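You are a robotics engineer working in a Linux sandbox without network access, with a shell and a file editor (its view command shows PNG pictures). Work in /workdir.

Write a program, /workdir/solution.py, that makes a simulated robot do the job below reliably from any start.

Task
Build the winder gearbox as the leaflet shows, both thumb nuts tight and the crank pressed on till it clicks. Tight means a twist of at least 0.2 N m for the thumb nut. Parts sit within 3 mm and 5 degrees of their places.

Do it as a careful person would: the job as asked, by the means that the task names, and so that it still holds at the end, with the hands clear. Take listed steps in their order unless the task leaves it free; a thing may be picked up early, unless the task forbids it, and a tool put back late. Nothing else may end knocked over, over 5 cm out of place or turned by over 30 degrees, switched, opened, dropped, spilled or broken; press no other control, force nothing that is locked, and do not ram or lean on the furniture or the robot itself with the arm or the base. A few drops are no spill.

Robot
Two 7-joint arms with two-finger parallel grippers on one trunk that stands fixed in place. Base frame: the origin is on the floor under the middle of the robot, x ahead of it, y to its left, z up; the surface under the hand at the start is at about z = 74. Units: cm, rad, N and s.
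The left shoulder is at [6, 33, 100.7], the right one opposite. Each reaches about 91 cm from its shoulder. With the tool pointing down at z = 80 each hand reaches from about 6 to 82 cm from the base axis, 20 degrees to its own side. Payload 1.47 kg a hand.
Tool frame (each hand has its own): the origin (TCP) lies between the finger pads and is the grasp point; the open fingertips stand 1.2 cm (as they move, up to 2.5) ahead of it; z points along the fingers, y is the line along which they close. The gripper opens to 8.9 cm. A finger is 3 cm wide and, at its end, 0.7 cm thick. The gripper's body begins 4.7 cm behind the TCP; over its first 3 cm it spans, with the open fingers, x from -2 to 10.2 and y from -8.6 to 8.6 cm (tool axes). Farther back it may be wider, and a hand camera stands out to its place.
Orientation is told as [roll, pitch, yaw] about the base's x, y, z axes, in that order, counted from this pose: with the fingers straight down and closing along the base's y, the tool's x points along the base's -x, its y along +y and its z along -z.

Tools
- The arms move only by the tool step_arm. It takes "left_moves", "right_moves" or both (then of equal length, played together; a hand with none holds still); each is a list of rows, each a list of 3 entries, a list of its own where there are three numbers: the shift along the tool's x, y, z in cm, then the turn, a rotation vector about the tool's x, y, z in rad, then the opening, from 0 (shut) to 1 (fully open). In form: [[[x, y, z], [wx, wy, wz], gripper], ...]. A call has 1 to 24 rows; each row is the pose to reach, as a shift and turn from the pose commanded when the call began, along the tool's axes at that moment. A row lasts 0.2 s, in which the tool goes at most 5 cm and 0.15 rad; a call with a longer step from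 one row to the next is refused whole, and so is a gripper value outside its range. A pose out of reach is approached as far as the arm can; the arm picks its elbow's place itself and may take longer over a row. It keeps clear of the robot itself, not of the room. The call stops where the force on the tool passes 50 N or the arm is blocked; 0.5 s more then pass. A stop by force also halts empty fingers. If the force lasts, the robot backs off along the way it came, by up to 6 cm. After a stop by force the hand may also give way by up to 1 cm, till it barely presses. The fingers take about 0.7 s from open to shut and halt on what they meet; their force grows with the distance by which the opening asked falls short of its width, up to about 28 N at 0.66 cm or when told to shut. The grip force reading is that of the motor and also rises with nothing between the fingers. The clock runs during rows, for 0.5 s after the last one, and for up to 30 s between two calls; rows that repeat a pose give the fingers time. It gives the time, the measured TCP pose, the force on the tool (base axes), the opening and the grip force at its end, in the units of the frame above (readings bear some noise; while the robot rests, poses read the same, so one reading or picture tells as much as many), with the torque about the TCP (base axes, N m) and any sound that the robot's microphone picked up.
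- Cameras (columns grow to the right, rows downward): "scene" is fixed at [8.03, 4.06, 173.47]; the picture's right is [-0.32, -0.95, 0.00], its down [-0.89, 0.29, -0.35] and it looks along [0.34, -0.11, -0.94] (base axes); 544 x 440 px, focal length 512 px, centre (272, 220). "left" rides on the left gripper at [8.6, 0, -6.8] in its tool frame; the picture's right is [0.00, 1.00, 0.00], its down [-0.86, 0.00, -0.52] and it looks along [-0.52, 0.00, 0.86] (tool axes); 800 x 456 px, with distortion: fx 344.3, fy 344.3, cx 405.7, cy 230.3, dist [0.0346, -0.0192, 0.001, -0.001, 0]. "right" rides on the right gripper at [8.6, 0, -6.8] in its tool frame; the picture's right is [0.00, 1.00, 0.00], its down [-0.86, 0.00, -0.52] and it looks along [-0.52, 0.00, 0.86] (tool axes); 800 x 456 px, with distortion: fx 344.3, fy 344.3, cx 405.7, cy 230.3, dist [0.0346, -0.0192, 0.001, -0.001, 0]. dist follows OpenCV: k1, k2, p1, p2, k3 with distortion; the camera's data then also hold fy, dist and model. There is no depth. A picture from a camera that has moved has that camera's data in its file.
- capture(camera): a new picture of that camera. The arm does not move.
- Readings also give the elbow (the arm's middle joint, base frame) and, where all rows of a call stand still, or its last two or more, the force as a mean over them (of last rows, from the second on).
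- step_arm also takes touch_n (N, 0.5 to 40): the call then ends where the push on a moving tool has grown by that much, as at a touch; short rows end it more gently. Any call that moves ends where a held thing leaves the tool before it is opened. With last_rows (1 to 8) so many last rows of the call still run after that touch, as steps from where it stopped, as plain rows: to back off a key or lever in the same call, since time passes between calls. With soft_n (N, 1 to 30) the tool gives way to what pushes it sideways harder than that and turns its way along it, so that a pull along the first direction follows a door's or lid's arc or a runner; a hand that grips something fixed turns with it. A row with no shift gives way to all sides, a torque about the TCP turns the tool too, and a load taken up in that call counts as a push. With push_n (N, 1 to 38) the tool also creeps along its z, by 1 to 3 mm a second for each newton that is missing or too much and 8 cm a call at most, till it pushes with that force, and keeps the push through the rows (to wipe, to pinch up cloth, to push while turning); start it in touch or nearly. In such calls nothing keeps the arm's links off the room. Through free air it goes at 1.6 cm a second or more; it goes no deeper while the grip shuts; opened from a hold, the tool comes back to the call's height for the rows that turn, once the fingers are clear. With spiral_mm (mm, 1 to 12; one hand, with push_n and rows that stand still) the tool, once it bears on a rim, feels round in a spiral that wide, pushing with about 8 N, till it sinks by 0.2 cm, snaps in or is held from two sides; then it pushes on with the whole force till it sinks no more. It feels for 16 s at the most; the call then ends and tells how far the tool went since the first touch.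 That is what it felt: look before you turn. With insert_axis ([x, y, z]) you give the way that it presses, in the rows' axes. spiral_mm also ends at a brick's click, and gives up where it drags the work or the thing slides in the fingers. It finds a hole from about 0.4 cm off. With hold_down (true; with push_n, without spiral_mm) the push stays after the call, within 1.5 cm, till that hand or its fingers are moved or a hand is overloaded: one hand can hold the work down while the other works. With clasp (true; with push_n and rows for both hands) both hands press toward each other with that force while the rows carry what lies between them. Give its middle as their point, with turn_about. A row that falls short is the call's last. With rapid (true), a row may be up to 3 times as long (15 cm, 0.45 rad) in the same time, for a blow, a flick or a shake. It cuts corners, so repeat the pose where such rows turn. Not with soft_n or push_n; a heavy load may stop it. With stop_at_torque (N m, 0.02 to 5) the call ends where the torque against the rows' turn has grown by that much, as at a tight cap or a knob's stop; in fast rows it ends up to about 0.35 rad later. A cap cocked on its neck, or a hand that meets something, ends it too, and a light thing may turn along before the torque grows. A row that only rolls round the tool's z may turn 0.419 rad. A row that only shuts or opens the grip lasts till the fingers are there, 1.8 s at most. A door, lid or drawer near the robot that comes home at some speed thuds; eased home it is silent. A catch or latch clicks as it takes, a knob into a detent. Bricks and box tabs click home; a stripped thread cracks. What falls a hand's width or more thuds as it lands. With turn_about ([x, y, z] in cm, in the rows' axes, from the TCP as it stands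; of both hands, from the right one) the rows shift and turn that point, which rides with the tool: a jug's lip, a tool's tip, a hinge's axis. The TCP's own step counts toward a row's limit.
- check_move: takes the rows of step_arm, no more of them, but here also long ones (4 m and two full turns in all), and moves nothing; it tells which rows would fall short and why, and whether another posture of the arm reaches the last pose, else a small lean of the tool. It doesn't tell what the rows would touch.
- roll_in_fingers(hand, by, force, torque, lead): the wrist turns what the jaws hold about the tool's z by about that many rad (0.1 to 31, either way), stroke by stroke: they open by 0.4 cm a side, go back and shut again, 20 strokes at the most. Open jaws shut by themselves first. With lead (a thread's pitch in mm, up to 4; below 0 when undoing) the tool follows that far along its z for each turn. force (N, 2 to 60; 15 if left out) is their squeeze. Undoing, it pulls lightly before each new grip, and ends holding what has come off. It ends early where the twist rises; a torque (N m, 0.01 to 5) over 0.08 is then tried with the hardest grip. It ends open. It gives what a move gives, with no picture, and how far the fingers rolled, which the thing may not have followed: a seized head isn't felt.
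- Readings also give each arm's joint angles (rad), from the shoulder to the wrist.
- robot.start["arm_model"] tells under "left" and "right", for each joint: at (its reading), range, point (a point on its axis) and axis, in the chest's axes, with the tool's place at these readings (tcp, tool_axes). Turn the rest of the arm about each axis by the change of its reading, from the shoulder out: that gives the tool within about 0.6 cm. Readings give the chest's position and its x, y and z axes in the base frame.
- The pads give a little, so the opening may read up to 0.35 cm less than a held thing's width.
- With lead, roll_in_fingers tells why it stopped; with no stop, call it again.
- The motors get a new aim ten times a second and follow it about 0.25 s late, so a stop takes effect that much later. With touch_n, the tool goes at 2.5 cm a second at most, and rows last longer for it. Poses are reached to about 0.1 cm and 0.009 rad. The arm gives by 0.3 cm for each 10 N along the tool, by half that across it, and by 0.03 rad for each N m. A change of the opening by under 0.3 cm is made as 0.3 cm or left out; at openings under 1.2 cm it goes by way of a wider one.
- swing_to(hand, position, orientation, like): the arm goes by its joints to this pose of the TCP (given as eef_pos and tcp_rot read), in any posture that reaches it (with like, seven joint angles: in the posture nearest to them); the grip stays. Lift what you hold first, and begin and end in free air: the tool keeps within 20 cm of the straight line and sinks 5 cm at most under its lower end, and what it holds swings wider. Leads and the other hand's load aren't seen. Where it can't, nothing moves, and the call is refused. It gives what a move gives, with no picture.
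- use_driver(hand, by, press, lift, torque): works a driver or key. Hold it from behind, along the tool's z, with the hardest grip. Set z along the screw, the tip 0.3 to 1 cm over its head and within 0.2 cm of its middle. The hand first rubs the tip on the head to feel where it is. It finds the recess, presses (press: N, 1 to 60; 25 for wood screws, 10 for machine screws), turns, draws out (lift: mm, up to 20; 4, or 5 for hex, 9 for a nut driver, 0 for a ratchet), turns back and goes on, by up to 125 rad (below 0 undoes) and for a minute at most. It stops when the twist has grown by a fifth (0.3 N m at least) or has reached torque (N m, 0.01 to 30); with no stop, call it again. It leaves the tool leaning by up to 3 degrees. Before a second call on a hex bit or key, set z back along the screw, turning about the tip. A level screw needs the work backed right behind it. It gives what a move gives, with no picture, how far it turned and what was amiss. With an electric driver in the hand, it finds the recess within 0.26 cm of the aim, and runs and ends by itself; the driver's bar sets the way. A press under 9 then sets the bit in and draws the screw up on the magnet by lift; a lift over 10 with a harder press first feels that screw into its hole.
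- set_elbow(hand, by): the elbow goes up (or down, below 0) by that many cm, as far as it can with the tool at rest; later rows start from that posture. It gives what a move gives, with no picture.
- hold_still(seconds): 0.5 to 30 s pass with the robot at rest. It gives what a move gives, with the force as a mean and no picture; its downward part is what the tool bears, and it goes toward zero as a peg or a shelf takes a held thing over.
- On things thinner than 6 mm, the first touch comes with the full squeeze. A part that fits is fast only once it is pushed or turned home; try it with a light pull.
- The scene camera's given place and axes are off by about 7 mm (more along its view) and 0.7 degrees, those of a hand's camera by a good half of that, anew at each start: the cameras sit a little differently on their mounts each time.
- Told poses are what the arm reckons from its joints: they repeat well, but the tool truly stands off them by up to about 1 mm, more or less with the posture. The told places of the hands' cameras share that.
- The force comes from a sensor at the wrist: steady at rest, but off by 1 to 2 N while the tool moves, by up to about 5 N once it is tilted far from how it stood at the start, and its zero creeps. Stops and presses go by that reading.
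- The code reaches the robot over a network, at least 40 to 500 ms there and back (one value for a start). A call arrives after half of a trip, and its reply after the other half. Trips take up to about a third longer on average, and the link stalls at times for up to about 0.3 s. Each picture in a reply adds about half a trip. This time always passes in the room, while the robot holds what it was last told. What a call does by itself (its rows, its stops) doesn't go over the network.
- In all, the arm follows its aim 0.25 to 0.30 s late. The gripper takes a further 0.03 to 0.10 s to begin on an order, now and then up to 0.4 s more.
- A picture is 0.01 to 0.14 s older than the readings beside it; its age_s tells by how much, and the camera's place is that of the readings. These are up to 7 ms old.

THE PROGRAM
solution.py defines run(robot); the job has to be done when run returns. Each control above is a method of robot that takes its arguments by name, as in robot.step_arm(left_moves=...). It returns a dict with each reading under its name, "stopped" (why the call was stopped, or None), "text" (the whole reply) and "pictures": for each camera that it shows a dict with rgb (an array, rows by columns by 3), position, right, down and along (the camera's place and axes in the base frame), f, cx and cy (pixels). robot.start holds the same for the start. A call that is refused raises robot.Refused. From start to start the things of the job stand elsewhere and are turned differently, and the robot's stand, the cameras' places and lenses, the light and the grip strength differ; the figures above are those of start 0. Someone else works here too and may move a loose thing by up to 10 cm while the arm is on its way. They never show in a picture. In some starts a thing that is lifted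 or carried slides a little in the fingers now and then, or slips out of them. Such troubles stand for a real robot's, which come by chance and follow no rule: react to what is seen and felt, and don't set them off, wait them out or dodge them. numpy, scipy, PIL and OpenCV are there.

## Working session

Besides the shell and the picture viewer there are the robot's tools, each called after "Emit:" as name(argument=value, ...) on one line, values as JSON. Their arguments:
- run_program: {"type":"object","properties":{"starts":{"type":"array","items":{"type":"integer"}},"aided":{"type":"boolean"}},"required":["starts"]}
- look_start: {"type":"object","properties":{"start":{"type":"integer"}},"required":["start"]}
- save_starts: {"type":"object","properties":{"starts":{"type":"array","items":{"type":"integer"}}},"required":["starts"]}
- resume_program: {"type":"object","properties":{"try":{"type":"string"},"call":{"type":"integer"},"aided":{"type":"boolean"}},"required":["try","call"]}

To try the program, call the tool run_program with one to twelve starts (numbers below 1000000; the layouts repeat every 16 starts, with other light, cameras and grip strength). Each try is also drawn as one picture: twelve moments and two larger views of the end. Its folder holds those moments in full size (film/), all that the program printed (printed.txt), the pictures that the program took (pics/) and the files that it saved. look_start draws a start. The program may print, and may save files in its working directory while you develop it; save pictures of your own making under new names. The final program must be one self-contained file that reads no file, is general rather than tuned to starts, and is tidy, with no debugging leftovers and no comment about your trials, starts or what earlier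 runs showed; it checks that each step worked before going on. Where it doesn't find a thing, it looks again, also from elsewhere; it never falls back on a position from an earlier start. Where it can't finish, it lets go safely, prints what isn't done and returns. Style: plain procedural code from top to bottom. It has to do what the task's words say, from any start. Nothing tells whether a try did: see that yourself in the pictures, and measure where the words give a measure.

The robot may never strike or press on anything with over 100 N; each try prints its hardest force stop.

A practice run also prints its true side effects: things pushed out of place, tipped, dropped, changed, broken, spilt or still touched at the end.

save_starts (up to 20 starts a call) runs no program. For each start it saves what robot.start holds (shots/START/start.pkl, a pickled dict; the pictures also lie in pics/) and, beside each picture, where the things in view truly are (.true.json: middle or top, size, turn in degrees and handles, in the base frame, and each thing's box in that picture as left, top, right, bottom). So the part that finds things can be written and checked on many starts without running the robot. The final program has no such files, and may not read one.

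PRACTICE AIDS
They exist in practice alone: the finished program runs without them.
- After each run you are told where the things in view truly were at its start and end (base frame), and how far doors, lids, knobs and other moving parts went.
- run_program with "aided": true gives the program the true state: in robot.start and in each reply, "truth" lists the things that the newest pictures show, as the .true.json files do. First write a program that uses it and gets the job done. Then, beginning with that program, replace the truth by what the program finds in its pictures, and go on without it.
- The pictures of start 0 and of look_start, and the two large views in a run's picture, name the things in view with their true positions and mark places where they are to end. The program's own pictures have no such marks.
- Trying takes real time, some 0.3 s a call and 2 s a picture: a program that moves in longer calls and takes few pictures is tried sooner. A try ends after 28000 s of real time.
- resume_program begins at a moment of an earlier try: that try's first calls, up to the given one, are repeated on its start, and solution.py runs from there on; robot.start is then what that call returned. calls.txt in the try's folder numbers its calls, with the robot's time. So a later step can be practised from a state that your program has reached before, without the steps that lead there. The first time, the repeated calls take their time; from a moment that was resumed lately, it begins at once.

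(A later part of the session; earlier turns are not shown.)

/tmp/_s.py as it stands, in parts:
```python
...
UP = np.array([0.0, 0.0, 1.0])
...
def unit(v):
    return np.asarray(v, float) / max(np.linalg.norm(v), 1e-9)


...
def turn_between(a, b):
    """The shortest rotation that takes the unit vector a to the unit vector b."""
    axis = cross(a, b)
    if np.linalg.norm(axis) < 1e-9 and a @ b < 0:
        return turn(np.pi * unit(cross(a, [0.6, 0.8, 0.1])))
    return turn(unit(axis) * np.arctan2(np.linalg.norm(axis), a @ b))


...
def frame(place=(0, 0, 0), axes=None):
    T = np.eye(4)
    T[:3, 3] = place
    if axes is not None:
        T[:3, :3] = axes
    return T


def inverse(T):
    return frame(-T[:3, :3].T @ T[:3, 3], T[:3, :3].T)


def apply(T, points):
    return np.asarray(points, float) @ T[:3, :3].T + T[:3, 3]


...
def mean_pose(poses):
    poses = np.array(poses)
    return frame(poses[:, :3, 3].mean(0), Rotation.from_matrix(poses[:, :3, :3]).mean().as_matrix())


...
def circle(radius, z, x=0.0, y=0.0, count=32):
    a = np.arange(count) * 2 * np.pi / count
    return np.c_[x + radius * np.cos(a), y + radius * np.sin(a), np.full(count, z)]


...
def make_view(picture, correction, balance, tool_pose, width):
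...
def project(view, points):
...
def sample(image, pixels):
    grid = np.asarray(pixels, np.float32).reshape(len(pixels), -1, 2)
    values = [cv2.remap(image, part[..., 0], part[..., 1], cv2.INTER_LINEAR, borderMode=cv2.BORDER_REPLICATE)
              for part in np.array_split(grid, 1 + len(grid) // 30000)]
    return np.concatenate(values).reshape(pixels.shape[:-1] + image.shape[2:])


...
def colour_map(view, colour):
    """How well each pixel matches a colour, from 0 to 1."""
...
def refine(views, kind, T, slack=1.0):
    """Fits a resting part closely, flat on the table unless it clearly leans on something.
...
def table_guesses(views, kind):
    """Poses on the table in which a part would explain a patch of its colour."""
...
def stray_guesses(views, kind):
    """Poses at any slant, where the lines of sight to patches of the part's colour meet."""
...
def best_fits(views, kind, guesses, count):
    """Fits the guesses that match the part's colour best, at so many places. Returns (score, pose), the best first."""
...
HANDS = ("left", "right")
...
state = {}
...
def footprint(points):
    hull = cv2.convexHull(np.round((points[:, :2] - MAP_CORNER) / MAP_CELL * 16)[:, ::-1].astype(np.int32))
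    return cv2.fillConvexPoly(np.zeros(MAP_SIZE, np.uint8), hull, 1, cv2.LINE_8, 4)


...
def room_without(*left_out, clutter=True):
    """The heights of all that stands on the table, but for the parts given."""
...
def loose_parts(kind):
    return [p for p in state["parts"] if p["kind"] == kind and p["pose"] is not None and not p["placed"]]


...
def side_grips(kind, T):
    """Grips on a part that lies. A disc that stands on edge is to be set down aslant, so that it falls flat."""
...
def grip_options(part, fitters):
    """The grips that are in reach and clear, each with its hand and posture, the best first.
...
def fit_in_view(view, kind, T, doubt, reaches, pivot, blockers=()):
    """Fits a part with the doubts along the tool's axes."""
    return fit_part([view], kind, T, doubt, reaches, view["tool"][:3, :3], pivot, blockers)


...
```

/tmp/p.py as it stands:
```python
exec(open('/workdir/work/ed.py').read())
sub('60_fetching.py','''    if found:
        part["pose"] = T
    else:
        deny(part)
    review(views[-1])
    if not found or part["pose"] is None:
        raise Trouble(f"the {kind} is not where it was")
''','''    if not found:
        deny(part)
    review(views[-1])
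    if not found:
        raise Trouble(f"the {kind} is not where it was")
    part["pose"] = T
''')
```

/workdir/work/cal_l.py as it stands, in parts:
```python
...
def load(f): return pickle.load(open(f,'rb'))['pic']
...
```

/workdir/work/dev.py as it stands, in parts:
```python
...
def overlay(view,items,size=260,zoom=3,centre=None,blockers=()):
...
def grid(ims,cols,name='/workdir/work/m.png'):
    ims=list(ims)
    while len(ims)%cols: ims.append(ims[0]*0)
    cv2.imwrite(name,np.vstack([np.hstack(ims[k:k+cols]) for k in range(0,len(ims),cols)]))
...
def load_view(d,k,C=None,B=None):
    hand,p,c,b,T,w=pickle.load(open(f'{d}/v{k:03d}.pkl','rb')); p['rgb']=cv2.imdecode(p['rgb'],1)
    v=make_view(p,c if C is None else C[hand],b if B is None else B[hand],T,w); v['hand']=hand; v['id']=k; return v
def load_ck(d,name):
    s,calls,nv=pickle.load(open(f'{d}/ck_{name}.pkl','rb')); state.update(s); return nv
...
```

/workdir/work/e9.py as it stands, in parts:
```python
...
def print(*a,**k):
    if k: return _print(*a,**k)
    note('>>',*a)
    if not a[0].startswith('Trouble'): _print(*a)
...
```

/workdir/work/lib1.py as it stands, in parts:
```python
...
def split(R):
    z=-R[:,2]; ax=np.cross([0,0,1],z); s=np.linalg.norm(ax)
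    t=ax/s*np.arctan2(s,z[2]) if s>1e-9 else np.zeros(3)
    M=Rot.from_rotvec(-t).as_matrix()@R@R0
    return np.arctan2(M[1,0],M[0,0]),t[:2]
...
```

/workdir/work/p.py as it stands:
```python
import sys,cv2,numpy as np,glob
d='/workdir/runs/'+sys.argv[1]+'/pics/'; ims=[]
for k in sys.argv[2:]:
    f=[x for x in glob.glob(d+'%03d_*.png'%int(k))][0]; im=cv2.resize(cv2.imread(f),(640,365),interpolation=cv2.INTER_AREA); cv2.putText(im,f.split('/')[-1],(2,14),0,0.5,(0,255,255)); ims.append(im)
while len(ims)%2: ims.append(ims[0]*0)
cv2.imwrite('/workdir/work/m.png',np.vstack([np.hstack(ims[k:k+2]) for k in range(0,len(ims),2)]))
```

```bash
cd /workdir; for f in runs/03[2-7]*/log.txt runs/040*/log.txt; do awk -v f=$f '/^FIT/{k=substr($2,1,2); h=substr($NF,1,1)} /TOP off/{s=s sprintf(" %s%s:%.2f",h,k,$3)} END{print substr(f,6,12), s}' $f; done | awk 'NF>6' | cut -c1-200
```

```text
032_start32/  rbe:0.01 lbe:-0.02 rbe:0.01 lsp:-0.06 ldo:-0.07 lcr:-0.13 lpl:0.00 rbe:0.01 rbe:0.03 lbe:-0.03 lth:-0.02 lth:-0.01
032_start33/  rbe:0.02 rbe:0.01 rbe:0.00 rsp:-0.06 ldo:-0.08 lcr:-0.13 lpl:-0.02 rbe:0.00 rbe:0.03 rbe:0.03 rth:0.02 rth:-0.00
032_start34/  rbe:0.01 rbe:0.02 rbe:0.01 rsp:-0.05 rdo:-0.06 rcr:-0.11 rpl:0.01 rbe:0.01 rbe:0.01 lbe:0.02 rth:0.03 lth:0.04
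032_start35/  rbe:0.00 rbe:-0.02 lbe:0.01 lsp:-0.05 rdo:-0.07 lcr:-0.11 lpl:0.00 rbe:-0.01 rbe:-0.01 rbe:-0.01 rth:-0.01 rth:-0.00
032_start36/  rbe:0.01 rbe:0.01 rbe:0.01 rsp:-0.06 rdo:-0.05 rcr:-0.09 lpl:-0.03 rbe:0.03 rbe:0.02 rbe:0.01 rth:0.02 rth:0.03
032_start37/  lbe:0.03 rbe:-0.01 rbe:-0.03 lsp:-0.02 rdo:-0.07 lcr:-0.09 lpl:0.02 rbe:-0.03 rbe:-0.01 lbe:0.02 rth:0.01 rth:-0.03
032_start38/  rbe:-0.05 rbe:-0.04 rbe:-0.04 rsp:-0.10 rdo:-0.09 rcr:-0.13 rpl:-0.04 rbe:-0.03 rbe:-0.04 rbe:-0.03 rth:-0.03
032_start39/  rbe:-0.04 rbe:-0.04 rbe:-0.05 rsp:-0.07 rdo:-0.09 rcr:-0.15 rpl:-0.05 rbe:-0.03 rbe:-0.05 rbe:-0.05 rth:-0.04 rth:-0.05
032_start40/  rbe:-0.01 rbe:-0.01 rbe:-0.04 lsp:-0.10 ldo:-0.09 lcr:-0.12 lpl:-0.04 rbe:-0.02 rbe:-0.01 rbe:-0.01 rth:-0.01 rth:-0.02
032_start41/  rbe:0.01 rbe:0.00 rbe:0.03 lsp:-0.12 rdo:-0.04 lcr:-0.13 lpl:-0.07 rbe:0.02 rbe:0.01 rbe:0.02 lth:-0.05 rth:-0.01
032_start42/  lbe:-0.04 rbe:-0.04 rbe:-0.06 lsp:-0.09 ldo:-0.08 lcr:-0.13 lpl:-0.05 rbe:-0.05 rbe:-0.05 rbe:-0.05 rth:-0.03 rth:-0.06
032_start43/  rbe:0.00 rbe:-0.01 rbe:-0.02 rsp:-0.07 ldo:-0.04 lcr:-0.08 lpl:0.00 rbe:0.00 rbe:0.02 rbe:0.00 rth:-0.00 rth:0.02
036_start44/  rbe:-0.01 rbe:-0.01 rbe:0.00 rsp:-0.06 ldo:-0.03 lcr:-0.09 lpl:0.01 rbe:0.00 rbe:-0.02 rbe:0.00 rth:-0.00 lth:0.03
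036_start45/  rbe:0.01 rbe:0.00 rbe:-0.01 rsp:-0.03 rdo:-0.03 rcr:-0.08 lpl:0.04 rbe:0.00 rbe:0.02 rbe:-0.01 rth:0.02 rth:0.01
036_start46/  rbe:0.07 rbe:0.06 rbe:0.07 rsp:-0.00 ldo:-0.08 lcr:-0.11 lpl:-0.01 rbe:0.07 rbe:0.04 lbe:0.00 rth:0.05 rth:0.08
036_start48/  rbe:0.04 lbe:0.01 rbe:0.04 lsp:-0.03 ldo:-0.02 lcr:-0.11 lpl:0.02 rbe:0.02 rbe:0.01 lbe:0.00 lth:0.02 lth:0.03
036_start51/  rbe:0.00 rbe:-0.01 lbe:0.01 lsp:-0.04 rdo:-0.07 lcr:-0.10 lpl:0.02 rbe:-0.01 rbe:0.01 rbe:0.00 rth:-0.02 rth:0.01
036_start54/  rbe:0.00 rbe:0.00 rbe:-0.01 rsp:-0.06 rdo:-0.06 rcr:-0.13 rpl:0.00 rbe:-0.02 rbe:-0.01 rbe:-0.02 rth:-0.00 lth:-0.01
036_start55/  rbe:-0.04 rbe:-0.04 rbe:-0.05 rsp:-0.10 rdo:-0.11 rcr:-0.14 rpl:-0.04 rbe:-0.05 rbe:-0.06 rbe:-0.04 rth:-0.04 rth:-0.04
036_start57/  rbe:0.04 rbe:0.01 rbe:0.02 lsp:-0.02 rdo:-0.04 rcr:-0.10 lpl:0.02 rbe:0.02 rbe:0.03 rbe:0.03 lth:0.04 rth:0.02
036_start59/  rbe:0.02 rbe:0.01 rbe:0.00 rsp:-0.03 ldo:-0.08 lcr:-0.12 lpl:-0.02 rbe:0.03 rbe:0.00 rbe:0.01 rth:0.02 rth:0.02
036_start60/  rbe:0.00 rbe:-0.03 rbe:-0.01 rsp:-0.08 ldo:-0.07 lcr:-0.10 lpl:0.01 rbe:-0.01 rbe:-0.02 lbe:-0.03 rth:-0.02 rth:-0.00
036_start61/  rbe:0.03 rbe:0.02 rbe:0.02 rsp:-0.03 ldo:-0.15 lcr:-0.19 lpl:-0.08 rbe:0.03 rbe:0.02 rbe:0.01 rth:0.03 rth:0.03
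037_start47/  rbe:-0.03 rbe:-0.04 rbe:-0.04 rsp:-0.10 ldo:-0.01 lcr:-0.05 lpl:0.05 rbe:-0.04 rbe:-0.03 rbe:-0.02 rth:-0.02 rth:-0.02
037_start49/  rbe:0.00 rbe:-0.02 rbe:-0.01 rsp:-0.05 ldo:-0.03 lcr:-0.08 lpl:-0.01 rbe:-0.02 rbe:0.01 rbe:-0.01 rth:0.01 rth:-0.01
037_start50/  rbe:0.02 rbe:0.02 rbe:0.02 rsp:-0.04 rdo:-0.04 rcr:-0.11 rpl:-0.01 rbe:0.01 rbe:0.02 lbe:0.03 rth:0.04 rth:0.01
037_start52/  rbe:0.02 rbe:0.01 rbe:0.01 rsp:-0.06 rdo:-0.04 rcr:-0.08 lpl:0.04 rbe:0.01 rbe:0.01 rbe:0.00 rth:0.01 rth:0.04
037_start53/  lbe:-0.05 rbe:-0.01 rbe:-0.02 lsp:-0.13 rdo:-0.08 lcr:-0.17 lpl:-0.07 rbe:-0.03 rbe:-0.01 rbe:-0.05 rth:-0.01 rth:-0.02
037_start56/  rbe:-0.03 rbe:-0.01 rbe:-0.03 lsp:-0.01 ldo:-0.01 lcr:-0.06 lpl:0.05 rbe:-0.02 rbe:-0.02 rbe:-0.03 rth:0.01 lth:-0.00 lth:0.02
037_start58/  rbe:0.00 rbe:-0.01 rbe:0.01 lsp:-0.04 ldo:-0.05 lcr:-0.08 lpl:0.01 rbe:0.00 rbe:0.02 lbe:0.02 rth:0.01 rth:0.03
037_start62/  rbe:-0.01 rbe:0.00 rbe:0.01 rsp:-0.05 ldo:-0.06 lcr:-0.12 lpl:-0.02 rbe:0.03 rbe:0.03 lbe:0.00 rth:-0.00 rth:0.01
037_start63/  rbe:-0.01 rbe:0.00 rbe:0.02 rsp:-0.04 ldo:-0.03 lcr:-0.09 lpl:0.00 rbe:0.01 lbe:0.00 rbe:0.02 rth:0.01 rth:0.01
037_start70/  rbe:0.02 rbe:0.02 rbe:0.02 rsp:-0.06 rdo:-0.03 rcr:-0.08 rpl:0.01 rbe:0.04 rbe:0.03 rbe:0.01 rth:0.03 lth:0.06
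037_start71/  rbe:0.07 rbe:0.04 rbe:0.07 rsp:-0.00 rdo:0.01 rcr:-0.08 rpl:0.06 rbe:0.03 rbe:0.04 rbe:0.06 rth:0.05 rth:0.07
037_start76/  rbe:-0.02 rbe:-0.03 rbe:0.00 rsp:-0.09 ldo:-0.04 lcr:-0.08 lpl:0.02 rbe:-0.02 rbe:0.00 lbe:0.02 rth:-0.00 lth:0.02
040_start102  rbe:-0.09 rbe:-0.11 rbe:-0.08 rsp:-0.14 rdo:-0.16 rcr:-0.21 rpl:-0.10 rbe:-0.10 rbe:-0.09 rbe:-0.10 rth:-0.09 lth:0.03
040_start310  rbe:-0.15 rbe:-0.15 rbe:-0.16 rsp:-0.21 rdo:-0.22 rcr:-0.26 rpl:-0.17 rbe:-0.16 rbe:-0.15
040_start327  rbe:0.04 rbe:0.03 rbe:0.04 rsp:-0.01 rdo:-0.04 rcr:-0.06 rpl:0.03 rbe:0.01 rbe:0.02 rbe:0.04 rth:0.03 rth:0.03
```

```bash
cd /workdir; cat > work/t20.py <<'EOF'
exec(open('/workdir/work/dev.py').read())
from PIL import Image
def pic_view(run,k,hand,width,mount):
    f=f'/workdir/runs/{run}/pics/{k:03d}_{hand}'; p=json.load(open(f+'.json')); p['rgb']=np.array(Image.open(f+'.png').convert('RGB'))
    v=make_view(p,state['correction'][hand],state['balance'][hand],np.eye(4),width); v['tool']=v['told']@inverse(mount); return v
if __name__=='__main__':
    load_ck('runs/040_start327','5'); mount=mean_pose(state['mounts']['left']); print(state['balance'])
    kind='crank gear'; ims=[]
    for a,b,c in ((212,214,219),(239,241,246),(264,267,272)):
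        vs=[pic_view('039_start327',k,'left',6.45,mount) for k in (a,b)]
        g=table_guesses(vs,kind); 
        g=np.concatenate([g,stray_guesses(vs,kind)]); s,T=best_fits(vs,kind,g,2)[0]; print(s,T[:3,3],T[:3,2])
        v=pic_view('039_start327',c,'left',5.05,mount)
        grips=[x for x in side_grips(kind,T) if x['sequel']=='hand over']
        grip=min(grips,key=lambda x:np.abs(x['tool'][:3,:3]-v['tool'][:3,:3]).sum()+0.01*x['tool'][2,3])
        pose=inverse(grip['tool'])@T; print(pose[:3,3],pose[:3,2])
        guess=v['tool']@pose; pivot=apply(guess,grip['point'])
        for d,r in (((0.2,0.1,0.003,0.1,0.001,0.03),(5,3,2)),((0.5,0.1,0.5,0.1,0.15,0.03),(14,9,5,3,2))):
            U,sh=fit_in_view(v,kind,guess,d,r,pivot); P=inverse(v['tool'])@U; print('  ',sh,P[:3,3],P[:3,2])
        ims.append(overlay(v,[(kind,U)],300,2)); o=(project(v,apply(U,(0,0,4)))-150).astype(int); 
        m=cv2.warpAffine(colour_map(v,'orange'),np.array([[2,0,-2*o[0]],[0,2,-2*o[1]]],float),(600,600)); ims.append(cv2.cvtColor((m*255).astype(np.uint8),cv2.COLOR_GRAY2BGR))
        px=project(v,apply(U,np.array([[0,0,7],[0,0,0.5],[1.8,0,3.45],[0,1.8,3.45],[-1.8,0,3.45],[0,-1.8,3.45]]))); print([sample(h,px).round(2) for h in v['maps']['hsv']])
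    grid(ims,2)
EOF
python work/t20.py
```

```text
{'left': array([1.072, 0.995, 0.932]), 'right': array([1.04 , 0.986, 0.974])}
0.8903220439390783 [70.524 16.966 78.162] [ 0.894 -0.007 -0.449]
[-2.636  0.    -0.166] [0.894 0.    0.449]
   0.2182890855457227 [-2.544  0.085 -0.165] [ 0.894 -0.013  0.449]
   0.7613293051359517 [-2.98   0.045  0.841] [ 0.906 -0.012  0.423]
[array([21.92, 19.3 , 16.77, 17.73, 16.19, 16.75], dtype=float32), array([0.91, 0.88, 0.76, 0.98, 0.8 , 0.94], dtype=float32), array([0.47, 0.44, 0.15, 0.19, 0.16, 0.2 ], dtype=float32)]
0.8958164459295461 [ 51.587 -21.158  77.947] [ 0.426  0.788 -0.444]
[-2.644  0.    -0.151] [0.896 0.    0.444]
   0.6422287390029325 [-2.593 -0.021 -0.151] [0.896 0.01  0.444]
   0.8036253776435045 [-2.819 -0.013  0.05 ] [0.898 0.009 0.441]
[array([21.5 , 17.48, 19.05, 19.03, 19.9 , 18.63], dtype=float32), array([0.87, 0.91, 0.94, 0.99, 0.94, 0.94], dtype=float32), array([0.49, 0.21, 0.22, 0.33, 0.25, 0.37], dtype=float32)]
0.8762613010045969 [ 51.153 -15.595  78.041] [ 0.451 -0.768 -0.453]
[-2.629  0.    -0.179] [ 0.891 -0.     0.453]
   0.45294117647058824 [-2.496  0.036 -0.179] [ 0.891 -0.006  0.453]
   0.6597014925373135 [-3.023  0.004  0.314] [ 0.904 -0.001  0.427]
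[array([19.52, 13.4 , 21.54, 19.42, 21.09, 17.11], dtype=float32), array([0.91, 0.85, 0.91, 0.95, 0.88, 0.93], dtype=float32), array([0.26, 0.17, 0.11, 0.17, 0.12, 0.15], dtype=float32)]
```

View /workdir/work/m.png

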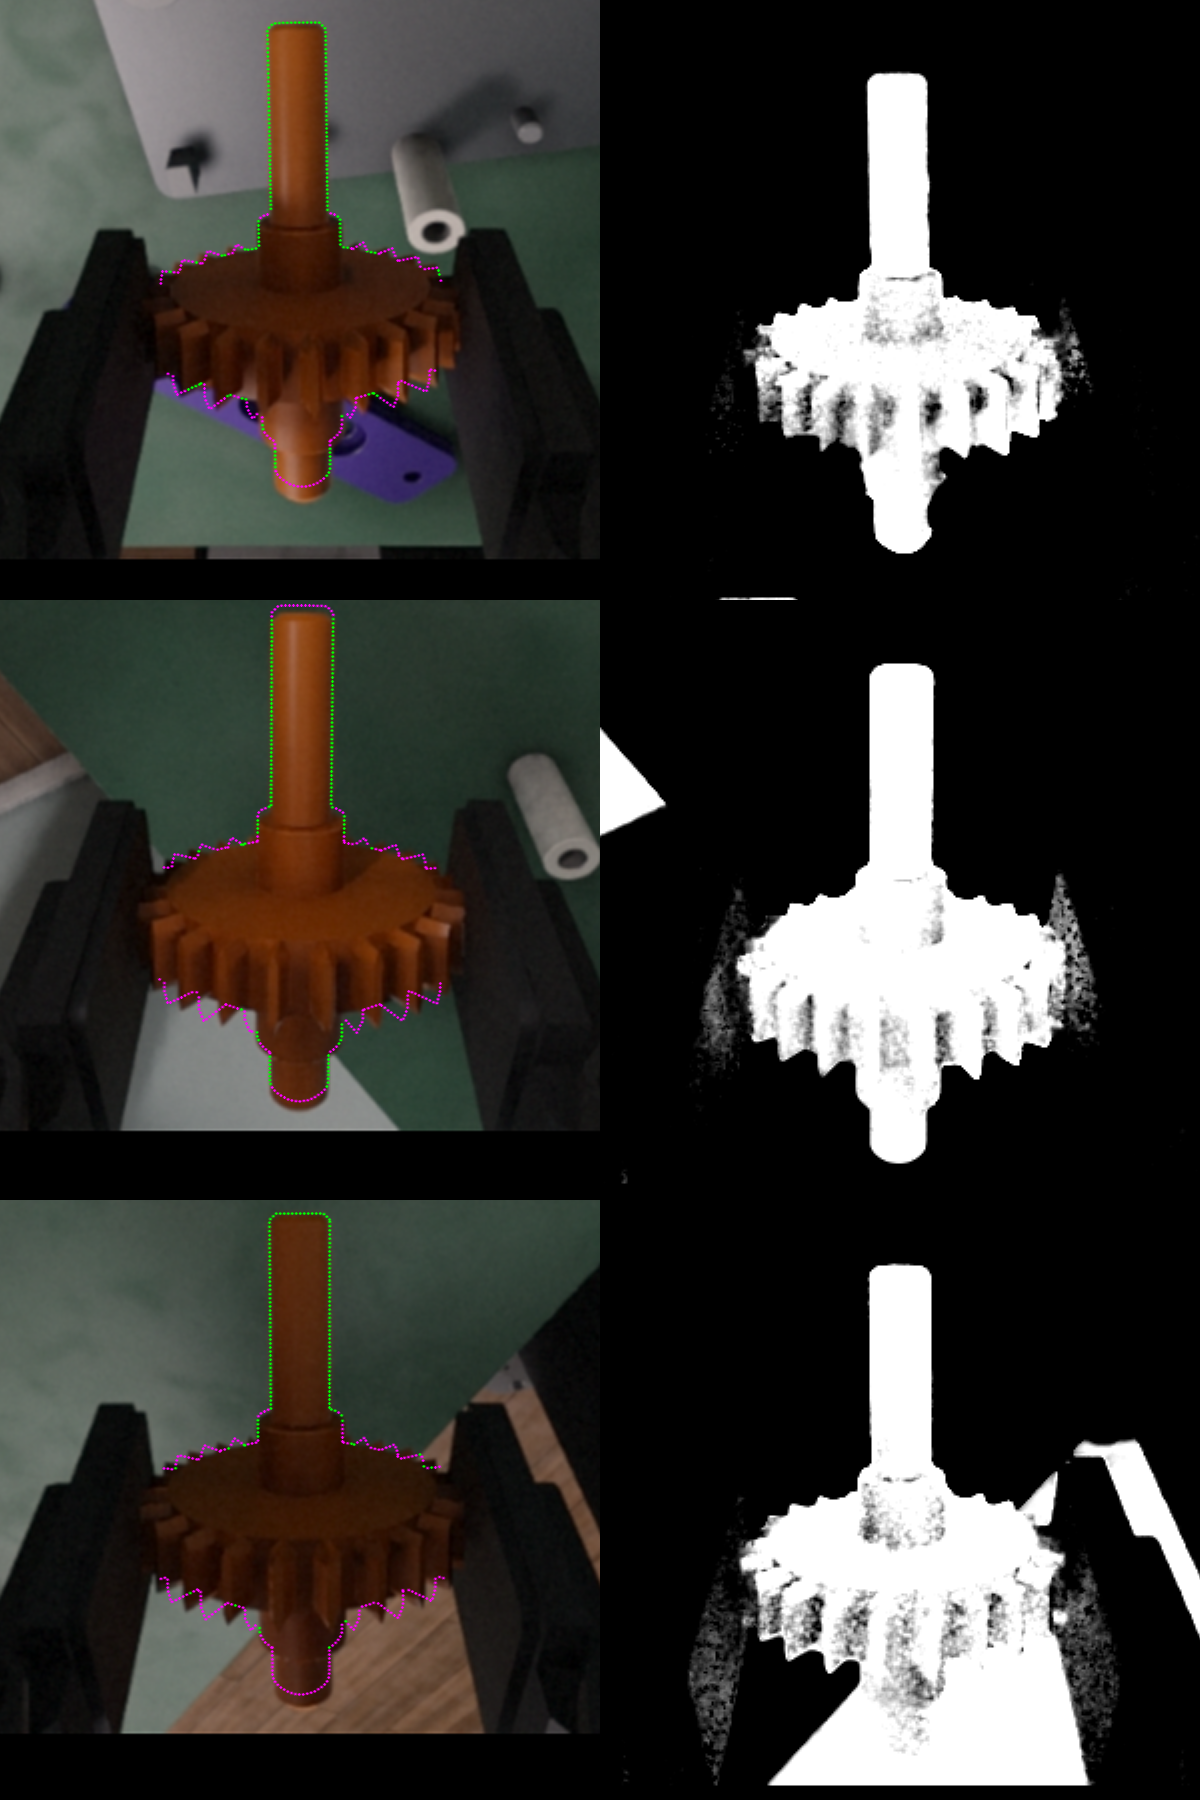

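```bash
cd /workdir; python work/p.py 039_start327 223 226 229 249 252 255; sed -n '196,215p' runs/039_start327/calls.txt | tr '\n' ';'
```

```text
196 361.1 s capture;197 363.1 s step_arm;198 365.0 s step_arm;199 368.1 s step_arm;200 369.2 s step_arm;201 370.9 s step_arm;202 372.4 s step_arm;203 373.5 s step_arm;204 374.4 s swing_to;205 374.6 s capture;206 376.0 s step_arm;207 376.1 s capture;208 377.4 s step_arm;209 381.4 s step_arm;210 383.1 s step_arm;211 384.8 s step_arm;212 384.9 s capture;213 387.1 s step_arm;214 390.8 s swing_to;215 390.9 s capture;
```

View /workdir/work/m.png

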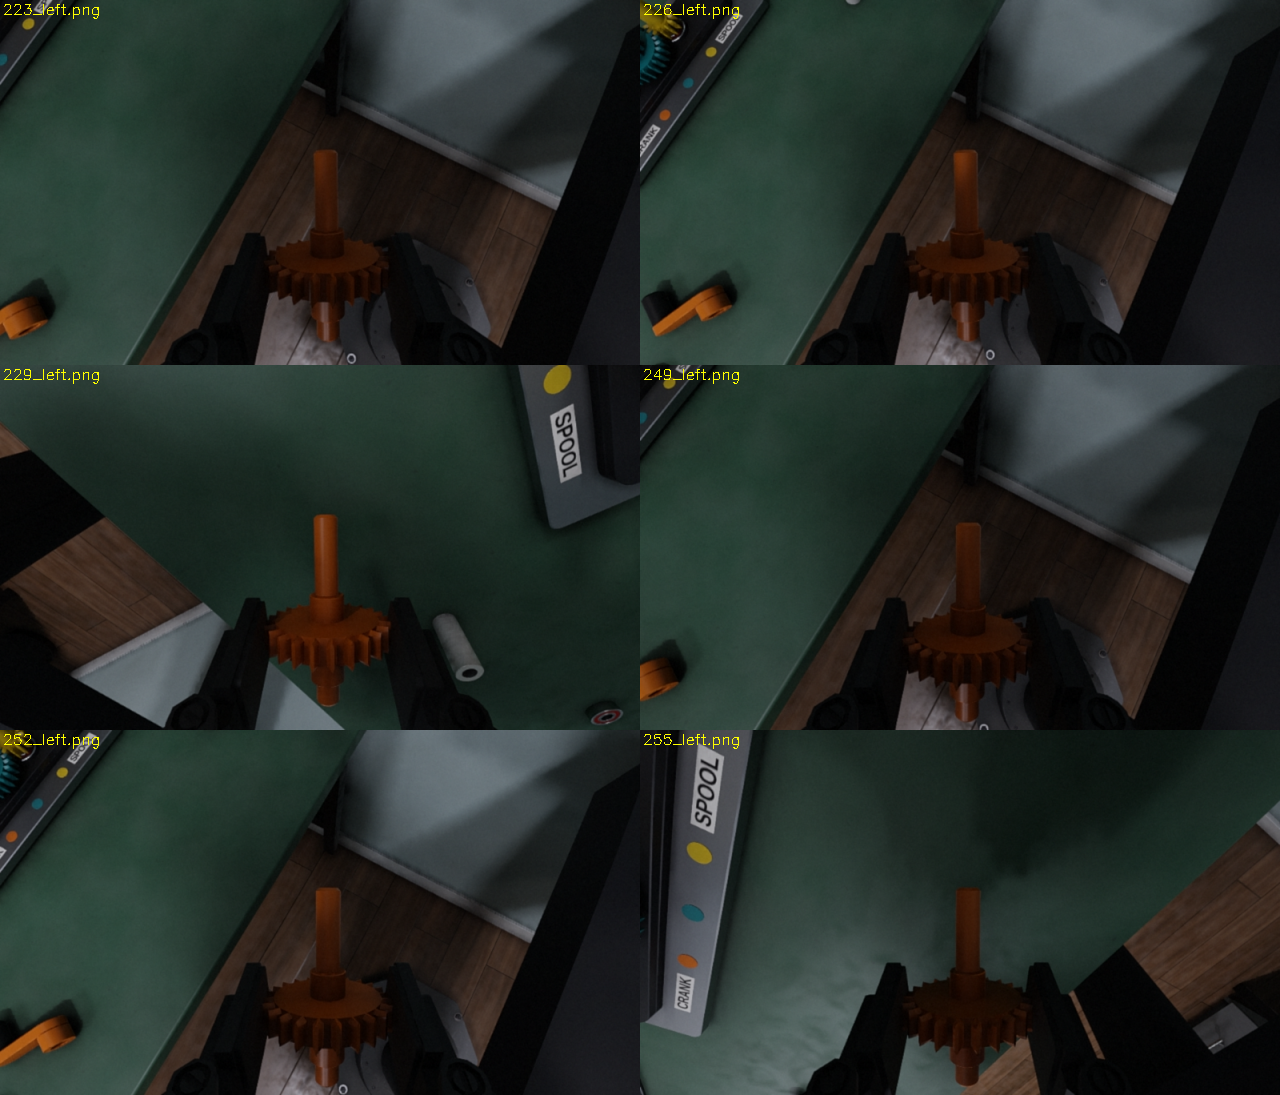

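```bash
cd /workdir; cat > work/t21.py <<'EOF'
__name__='x'
exec(open('/workdir/work/t20.py').read())
import re
kind='crank gear'
_outline=outline
def use(c):
    global outline
    outline=lambda view,k,T:[(a,b,c if k==kind else col) for a,b,col in _outline(view,k,T)]
load_ck('runs/040_start327','5'); mount=mean_pose(state['mounts']['left'])
for first,others,z,x in ((219,(223,226,229),0.84,-2.98),(246,(249,252,255),0.05,-2.82),(272,(275,277,281),0.31,-3.02)):
    pose=frame((x,0,z),turn_between(UP,unit([0.9,0,0.43])))
    for k in (first,)+others:
        v=pic_view('039_start327',k,'left',5.05,mount); out=[]
        for c in ('orange','vivid orange'):
            use(c); g=v['tool']@pose; U,sh=fit_in_view(v,kind,g,(0.5,0.1,0.5,0.1,0.15,0.03),(14,9,5,3,2),apply(g,(0,0,2.95))); out.append((round(sh,2),(inverse(v['tool'])@U)[:3,3].round(2)))
        print(k,out)
# stored pick views
for d in sorted(glob.glob('runs/03[67]*')+glob.glob('runs/040*')):
    L=open(d+'/log.txt').read().split('\n'); res=[]
    for i,l in enumerate(L):
        if l.startswith('PICK crank gear'):
            for j in range(i+1,min(i+12,len(L))):
                m=re.match(r'   at \[(.*?)\] \[(.*?)\]',L[j])
                if m:
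                    v=load_view(d,int(L[j-1].split()[1])); T=frame(np.array(m[1].split(),float),turn_between(UP,unit(np.array(m[2].split(),float))))
                    r=[]
                    for c in ('orange','vivid orange'):
                        use(c); U,s=refine([v],kind,T,0.4); r.append((s,U[:3,3]))
                    res.append('%.2f/%.2f d%.2f'%(r[0][0],r[1][0],np.linalg.norm((r[0][1]-r[1][1])[:2])))
    print(d[5:],res)
EOF
python work/t21.py
```

```text
219 [(np.float64(0.78), array([-2.99,  0.04,  0.85])), (np.float64(0.76), array([-2.99,  0.04,  0.85]))]
223 [(np.float64(0.32), array([-2.75,  0.05,  0.42])), (np.float64(0.77), array([-2.77,  0.05,  0.66]))]
226 [(np.float64(0.34), array([-2.74,  0.05,  0.43])), (np.float64(0.77), array([-2.76,  0.05,  0.64]))]
229 [(np.float64(0.85), array([-2.72,  0.04,  0.62])), (np.float64(0.85), array([-2.75,  0.04,  0.64]))]
246 [(np.float64(0.81), array([-2.82, -0.01,  0.05])), (np.float64(0.8), array([-2.82, -0.02,  0.05]))]
249 [(np.float64(0.29), array([-2.63, -0.02, -0.2 ])), (np.float64(0.75), array([-2.8 , -0.01,  0.04]))]
252 [(np.float64(0.3), array([-2.58, -0.02, -0.22])), (np.float64(0.76), array([-2.82, -0.  ,  0.05]))]
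255 [(np.float64(0.76), array([-2.93, -0.01,  0.17])), (np.float64(0.76), array([-2.86, -0.01,  0.1 ]))]
272 [(np.float64(0.66), array([-3.03,  0.01,  0.32])), (np.float64(0.8), array([-2.85,  0.04,  0.15]))]
275 [(np.float64(0.31), array([-2.63,  0.03, -0.11])), (np.float64(0.76), array([-2.79,  0.04,  0.12]))]
277 [(np.float64(0.32), array([-2.62,  0.04, -0.11])), (np.float64(0.75), array([-2.8 ,  0.04,  0.12]))]
281 [(np.float64(0.81), array([-2.79,  0.03,  0.13])), (np.float64(0.79), array([-2.81,  0.03,  0.14]))]
036_start44 ['0.75/0.81 d0.05', '0.80/0.90 d0.06']
036_start45 ['0.80/0.83 d0.03', '0.82/0.83 d0.02']
036_start46 ['0.84/0.87 d0.02', '0.89/0.91 d0.02']
036_start47 []
036_start48 ['0.86/0.91 d0.02', '0.88/0.89 d0.01']
036_start51 ['0.82/0.87 d0.05', '0.78/0.87 d0.06']
036_start54 ['0.83/0.88 d0.03', '0.90/0.90 d0.02', '0.83/0.88 d0.02', '0.78/0.91 d0.03']
036_start55 ['0.92/0.92 d0.01', '0.91/0.93 d0.02', '0.80/0.87 d0.02', '0.75/0.89 d0.01']
036_start57 ['0.91/0.93 d0.01', '0.91/0.91 d0.01', '0.75/0.78 d0.02', '0.85/0.83 d0.02']
036_start59 ['0.86/0.89 d0.00', '0.92/0.93 d0.01', '0.87/0.89 d0.02', '0.90/0.90 d0.01']
036_start60 ['0.85/0.91 d0.04', '0.88/0.91 d0.04']
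036_start61 ['0.91/0.90 d0.01', '0.90/0.92 d0.01']
037_start47 ['0.89/0.88 d0.02', '0.88/0.91 d0.02']
037_start49 ['0.80/0.83 d0.02', '0.84/0.89 d0.03']
037_start50 ['0.89/0.90 d0.01', '0.92/0.92 d0.01']
037_start52 ['0.92/0.92 d0.02', '0.85/0.83 d0.01']
037_start53 ['0.87/0.89 d0.01', '0.89/0.89 d0.03', '0.79/0.85 d0.03']
037_start56 ['0.83/0.93 d0.06', '0.85/0.91 d0.05']
037_start58 ['0.84/0.90 d0.01', '0.88/0.89 d0.01']
037_start62 ['0.87/0.92 d0.02', '0.91/0.91 d0.01']
037_start63 ['0.92/0.94 d0.01', '0.91/0.93 d0.01']
037_start70 ['0.84/0.95 d0.03', '0.87/0.91 d0.03', '0.81/0.91 d0.02', '0.83/0.90 d0.01']
037_start71 ['0.75/0.92 d0.02', '0.80/0.89 d0.04', '0.80/0.86 d0.02', '0.80/0.89 d0.02']
037_start76 ['0.71/0.87 d0.06', '0.81/0.89 d0.07']
040_start102 ['0.90/0.94 d0.04', '0.84/0.89 d0.03', '0.77/0.83 d0.03', '0.82/0.87 d0.03']
040_start310 ['0.76/0.89 d0.05', '0.84/0.90 d0.04', '0.83/0.88 d0.02', '0.83/0.92 d0.02']
040_start327 ['0.81/0.94 d0.02', '0.84/0.90 d0.03', '0.77/0.81 d0.03', '0.83/0.79 d0.02']
```

```bash
cd /workdir; cat > work/t22.py <<'EOF'
exec(open('/workdir/work/dev.py').read())
import sys
d,ck=sys.argv[1:3]; load_ck('runs/'+d,ck)
state['now']={h+'_joint angles':state['parked'][h] for h in HANDS}
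part=loose_parts('bearing')[0]
x0,x1,y0,y1,st=map(float,sys.argv[3:8])
H=room_without(part)[0]; t=time.time()
for x in np.arange(x1,x0-0.1,-st):
    row=''
    for y in np.arange(y1,y0-0.1,-2*st):
        part['pose']=frame((x,y,74))
        if (H*footprint(circle(1.1,0,x,y))).max()>0: row+='#'; continue
        o=grip_options(part,['right'])
        row+='X' if not o else 't' if o[0]['play']<1 else '%d'%round(10*np.arccos(min(1,-o[0]['tool'][2,2])))
    print('%5.1f'%x,row,flush=True)
print(time.time()-t)
EOF
python work/t22.py 040_start310 11 73 85 -28 12 1 > work/o1.txt & python work/t22.py 037_start50 11 62 76 -40 4 1 > work/o2.txt; wait; cat work/o1.txt work/o2.txt
```

```text
 85.0 #####################
 84.0 #####################
 83.0 8#############X##XXXX
 82.0 6888XXXXXXXXXX6668888
 81.0 3665555555533##633222
 80.0 3335555553335###62222
 79.0 3333355533333###32222
 78.0 223333533332t###22222
 77.0 2223333t33222t#862222
 76.0 2232333tt222222220000
 75.0 ###223332222222000000
 74.0 ################00000
 73.0 ################00000
147.65102171897888
 76.0 ###################2000
 75.0 88XX###############2000
 74.0 228888Xt###########0000
 73.0 32222220tttt#######0000
 72.0 22222200000ttttt##00000
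 71.0 2222200000000000t000000
 70.0 02220000000000000000000
 69.0 00200000000000000000000
 68.0 00000000000000000000000
 67.0 00000000000000000000000
 66.0 00000000000000000000000
 65.0 ##000000000000000000000
 64.0 ####0############000000
 63.0 ####0############000000
 62.0 ####6############000000
112.81205868721008
```

```bash
cd /workdir && wc -l src/*.py && cat src/10_geometry.py src/20_shapes.py
```

```text
   95 src/10_geometry.py
  110 src/20_shapes.py
  240 src/30_views.py
  247 src/35_finding.py
   86 src/40_arm.py
   90 src/45_room.py
  205 src/50_moves.py
  219 src/55_survey.py
  421 src/60_fetching.py
  308 src/70_fitting.py
 2021 total
"""Builds the winder gearbox: bearings, gears, spacers, plate, thumb nuts and crank."""
import itertools

import cv2
import numpy as np
from scipy.optimize import least_squares
from scipy.spatial.transform import Rotation

# ---------------------------------------------------------------------------------------------
# Frames (4 x 4 matrices; cm and rad)
# ---------------------------------------------------------------------------------------------

UP = np.array([0.0, 0.0, 1.0])
FINGERS_DOWN = np.diag([-1.0, 1.0, -1.0])


def unit(v):
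    return np.asarray(v, float) / max(np.linalg.norm(v), 1e-9)


def wrap(angle):
    return (angle + np.pi) % (2 * np.pi) - np.pi


def cross(a, b):
    return np.array([a[1] * b[2] - a[2] * b[1], a[2] * b[0] - a[0] * b[2], a[0] * b[1] - a[1] * b[0]])


def turn(rotvec):
    return cv2.Rodrigues(np.asarray(rotvec, float))[0]


def rotvec_of(R):
    return Rotation.from_matrix(R).as_rotvec()


def turn_between(a, b):
    """The shortest rotation that takes the unit vector a to the unit vector b."""
    axis = cross(a, b)
    if np.linalg.norm(axis) < 1e-9 and a @ b < 0:
        return turn(np.pi * unit(cross(a, [0.6, 0.8, 0.1])))
    return turn(unit(axis) * np.arctan2(np.linalg.norm(axis), a @ b))


def angle_between(a, b):
    return np.arctan2(np.linalg.norm(cross(a, b)), a @ b)


def heading(v):
    return np.arctan2(v[1], v[0])


def level(angle):
    return np.array([np.cos(angle), np.sin(angle), 0.0])


def frame(place=(0, 0, 0), axes=None):
    T = np.eye(4)
    T[:3, 3] = place
    if axes is not None:
        T[:3, :3] = axes
    return T


def inverse(T):
    return frame(-T[:3, :3].T @ T[:3, 3], T[:3, :3].T)


def apply(T, points):
    return np.asarray(points, float) @ T[:3, :3].T + T[:3, 3]


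def shifted(T, by):
    return frame(T[:3, 3] + by, T[:3, :3])


def turned(T, R, pivot):
    return frame(pivot + R @ (T[:3, 3] - pivot), R @ T[:3, :3])


def mean_pose(poses):
    poses = np.array(poses)
    return frame(poses[:, :3, 3].mean(0), Rotation.from_matrix(poses[:, :3, :3]).mean().as_matrix())


def tool_axes(yaw, lean=(0, 0, 0)):
    """Fingers down and turned by yaw, then leaned by a level rotation vector."""
    return turn(lean) @ turn(UP * yaw) @ FINGERS_DOWN


def yaw_and_lean(axes):
    lean = turn_between(UP, -axes[:, 2])
    return heading((lean.T @ axes @ FINGERS_DOWN)[:, 0]), rotvec_of(lean)


# ---------------------------------------------------------------------------------------------
# The parts. Each has its origin in the middle of its underside and its axis along z.
# ---------------------------------------------------------------------------------------------

TABLE_Z = 74.0
SEAT_PITCH, STUD_PITCH = 3.63, 8.26
SOLE_TOP, BLOCK_TOP, STUD_TOP = 1.0, 2.0, 7.5
DOT_SIDE, DOT_TOP = -3.33, 1.03
GEARS = ("spool pinion", "double gear", "crank gear")
DISCS = ("bearing", "thumb nut")


def circle(radius, z, x=0.0, y=0.0, count=32):
    a = np.arange(count) * 2 * np.pi / count
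    return np.c_[x + radius * np.cos(a), y + radius * np.sin(a), np.full(count, z)]


def drum(radius, z0, z1, x=0.0, bevel=0.0):
    rings = [circle(radius, z0 + bevel, x), circle(radius, z1 - bevel, x)]
    if bevel:
        rings += [circle(radius - bevel, z0, x), circle(radius - bevel, z1, x)]
    return np.vstack(rings)


def slab(length, width, corner, z0, z1):
    return np.vstack([circle(corner, z, sx * (length / 2 - corner), sy * (width / 2 - corner), 20)
                      for z in (z0, z1) for sx in (-1, 1) for sy in (-1, 1)])


def wheel(count, tip, z0, z1):
    """A disc and its teeth, which run to a ridge at both ends."""
    root = tip - 0.45
    tooth = [(r, side * half, z) for r, half in ((root - 0.05, 0.19), (tip - 0.2, 0.15), (tip, 0.08))
             for side in (-1, 1) for z in (z0 + 0.15, z1 - 0.15)]
    tooth += [(r, 0.0, z) for r in (root, tip) for z in (z0, z1)]
    return [drum(root, z0, z1)] + [np.array(tooth) @ turn(UP * 2 * np.pi * k / count).T for k in range(count)]


def knurled(count, tip, height):
    rib = np.array([(r, side * half, z) for r, half in ((tip - 0.13, 0.14), (tip, 0.05))
                    for side in (-1, 1) for z in (0, height)])
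    return [drum(tip - 0.09, 0, height)] + [rib @ turn(UP * 2 * np.pi * k / count).T for k in range(count)]


def shaft(length):
    return [drum(0.485, 0, length, bevel=0.1), drum(0.7, 0.9, 4.55)]


# Convex pieces whose union is the part.
PIECES = {
    "bearing": [drum(1.3, 0, 0.8)],
    "thumb nut": knurled(20, 1.4, 1.2),
    "spacer": [drum(0.8, 0, 4.0)],
    "spool pinion": shaft(6.05) + wheel(12, 1.38, 1.2, 2.2),
    "double gear": shaft(6.05) + wheel(24, 2.6, 1.2, 2.2) + wheel(12, 1.38, 2.1, 3.6),
    "crank gear": shaft(7.9) + wheel(24, 2.6, 2.45, 3.45),
    "plate": [slab(18.8, 4.4, 1.0, 0, 0.9)],
    "crank": [drum(1.0, 0, 1.35, bevel=0.04),
              np.vstack([drum(radius, 1.24, 1.98, x, bevel=0.04) for radius, x in ((1.0, 0), (0.8, 4.2))]),
              drum(0.73, 1.8, 4.6, 4.2, bevel=0.12)],
}
# The same with smooth wheels.
BULK = dict(PIECES, **{"thumb nut": [drum(1.38, 0, 1.2)],
                       "spool pinion": shaft(6.05) + [drum(1.33, 1.2, 2.2)],
                       "double gear": shaft(6.05) + [drum(2.55, 1.2, 2.2), drum(1.33, 2.2, 3.6)],
                       "crank gear": shaft(7.9) + [drum(2.55, 2.45, 3.45)]})
COLOUR = {"bearing": "red", "thumb nut": "brass", "spacer": "white", "spool pinion": "yellow",
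          "double gear": "teal", "crank gear": "orange", "plate": "purple", "crank": "orange"}
TEETH = {"thumb nut": 20, "spool pinion": 12, "double gear": 12, "crank gear": 24}

# The base's x runs from its CRANK end to its SPOOL end, its coloured dots lie toward -y.
SOLE = slab(21.95, 8.93, 0.5, 0, SOLE_TOP)
BLOCK = slab(18.8, 4.4, 1.0, SOLE_TOP, BLOCK_TOP)
STUDS = [drum(0.42, BLOCK_TOP, STUD_TOP, side * STUD_PITCH) for side in (-1, 1)]
DOTS = {"orange": -SEAT_PITCH, "teal": 0.0, "yellow": SEAT_PITCH}


def body_of(kind):
    return np.vstack(BULK[kind])


def height_of(kind):
    return body_of(kind)[:, 2].max()


def fingertip(width):
    """How far the fingertips stand ahead of the TCP at this opening."""
    return np.sqrt(5.5 ** 2 - (width / 2 - 0.93) ** 2) - 2.99


def gripper_boxes(width):
    """The gripper as boxes (lowest corner, highest corner) in the tool frame, fingers first."""
    tip, y = fingertip(width), width / 2
    half = [((-1.5, y, tip - 4.1), (1.5, y + 0.7, tip)),
            ((-0.8, y, tip - 4.2), (0.8, y + 1.3, tip - 1.0)),
            ((-1.5, y + 0.1, -5.0), (1.5, y + 1.8, tip - 4.0)),
            ((-0.8, y + 1.0, -7.0), (0.8, y + 3.4, tip - 5.0)),
            ((-0.8, y + 2.0, -8.5), (0.8, min(y + 5.1, 8.7), tip - 6.2))]
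    mirrored = [((lo[0], -hi[1], lo[2]), (hi[0], -lo[1], hi[2])) for lo, hi in half]
    body = [((-2.6, -5.2, -8.0), (2.6, 5.2, -4.7)), ((-3.9, -5.2, -17.0), (3.9, 5.2, -8.0)),
            ((-5.9, -1.8, -12.4), (-3.0, 1.8, -8.0)), ((7.0, -1.4, -10.2), (10.6, 1.4, -6.4)),
            ((3.0, -0.6, -13.0), (8.0, 0.6, -9.0))]
    return np.array(half + mirrored + body, float)


def box_corners(boxes):
    pick = np.array([(i, j, k) for i in (0, 1) for j in (0, 1) for k in (0, 1)])
    return boxes[:, pick, np.arange(3)]
```

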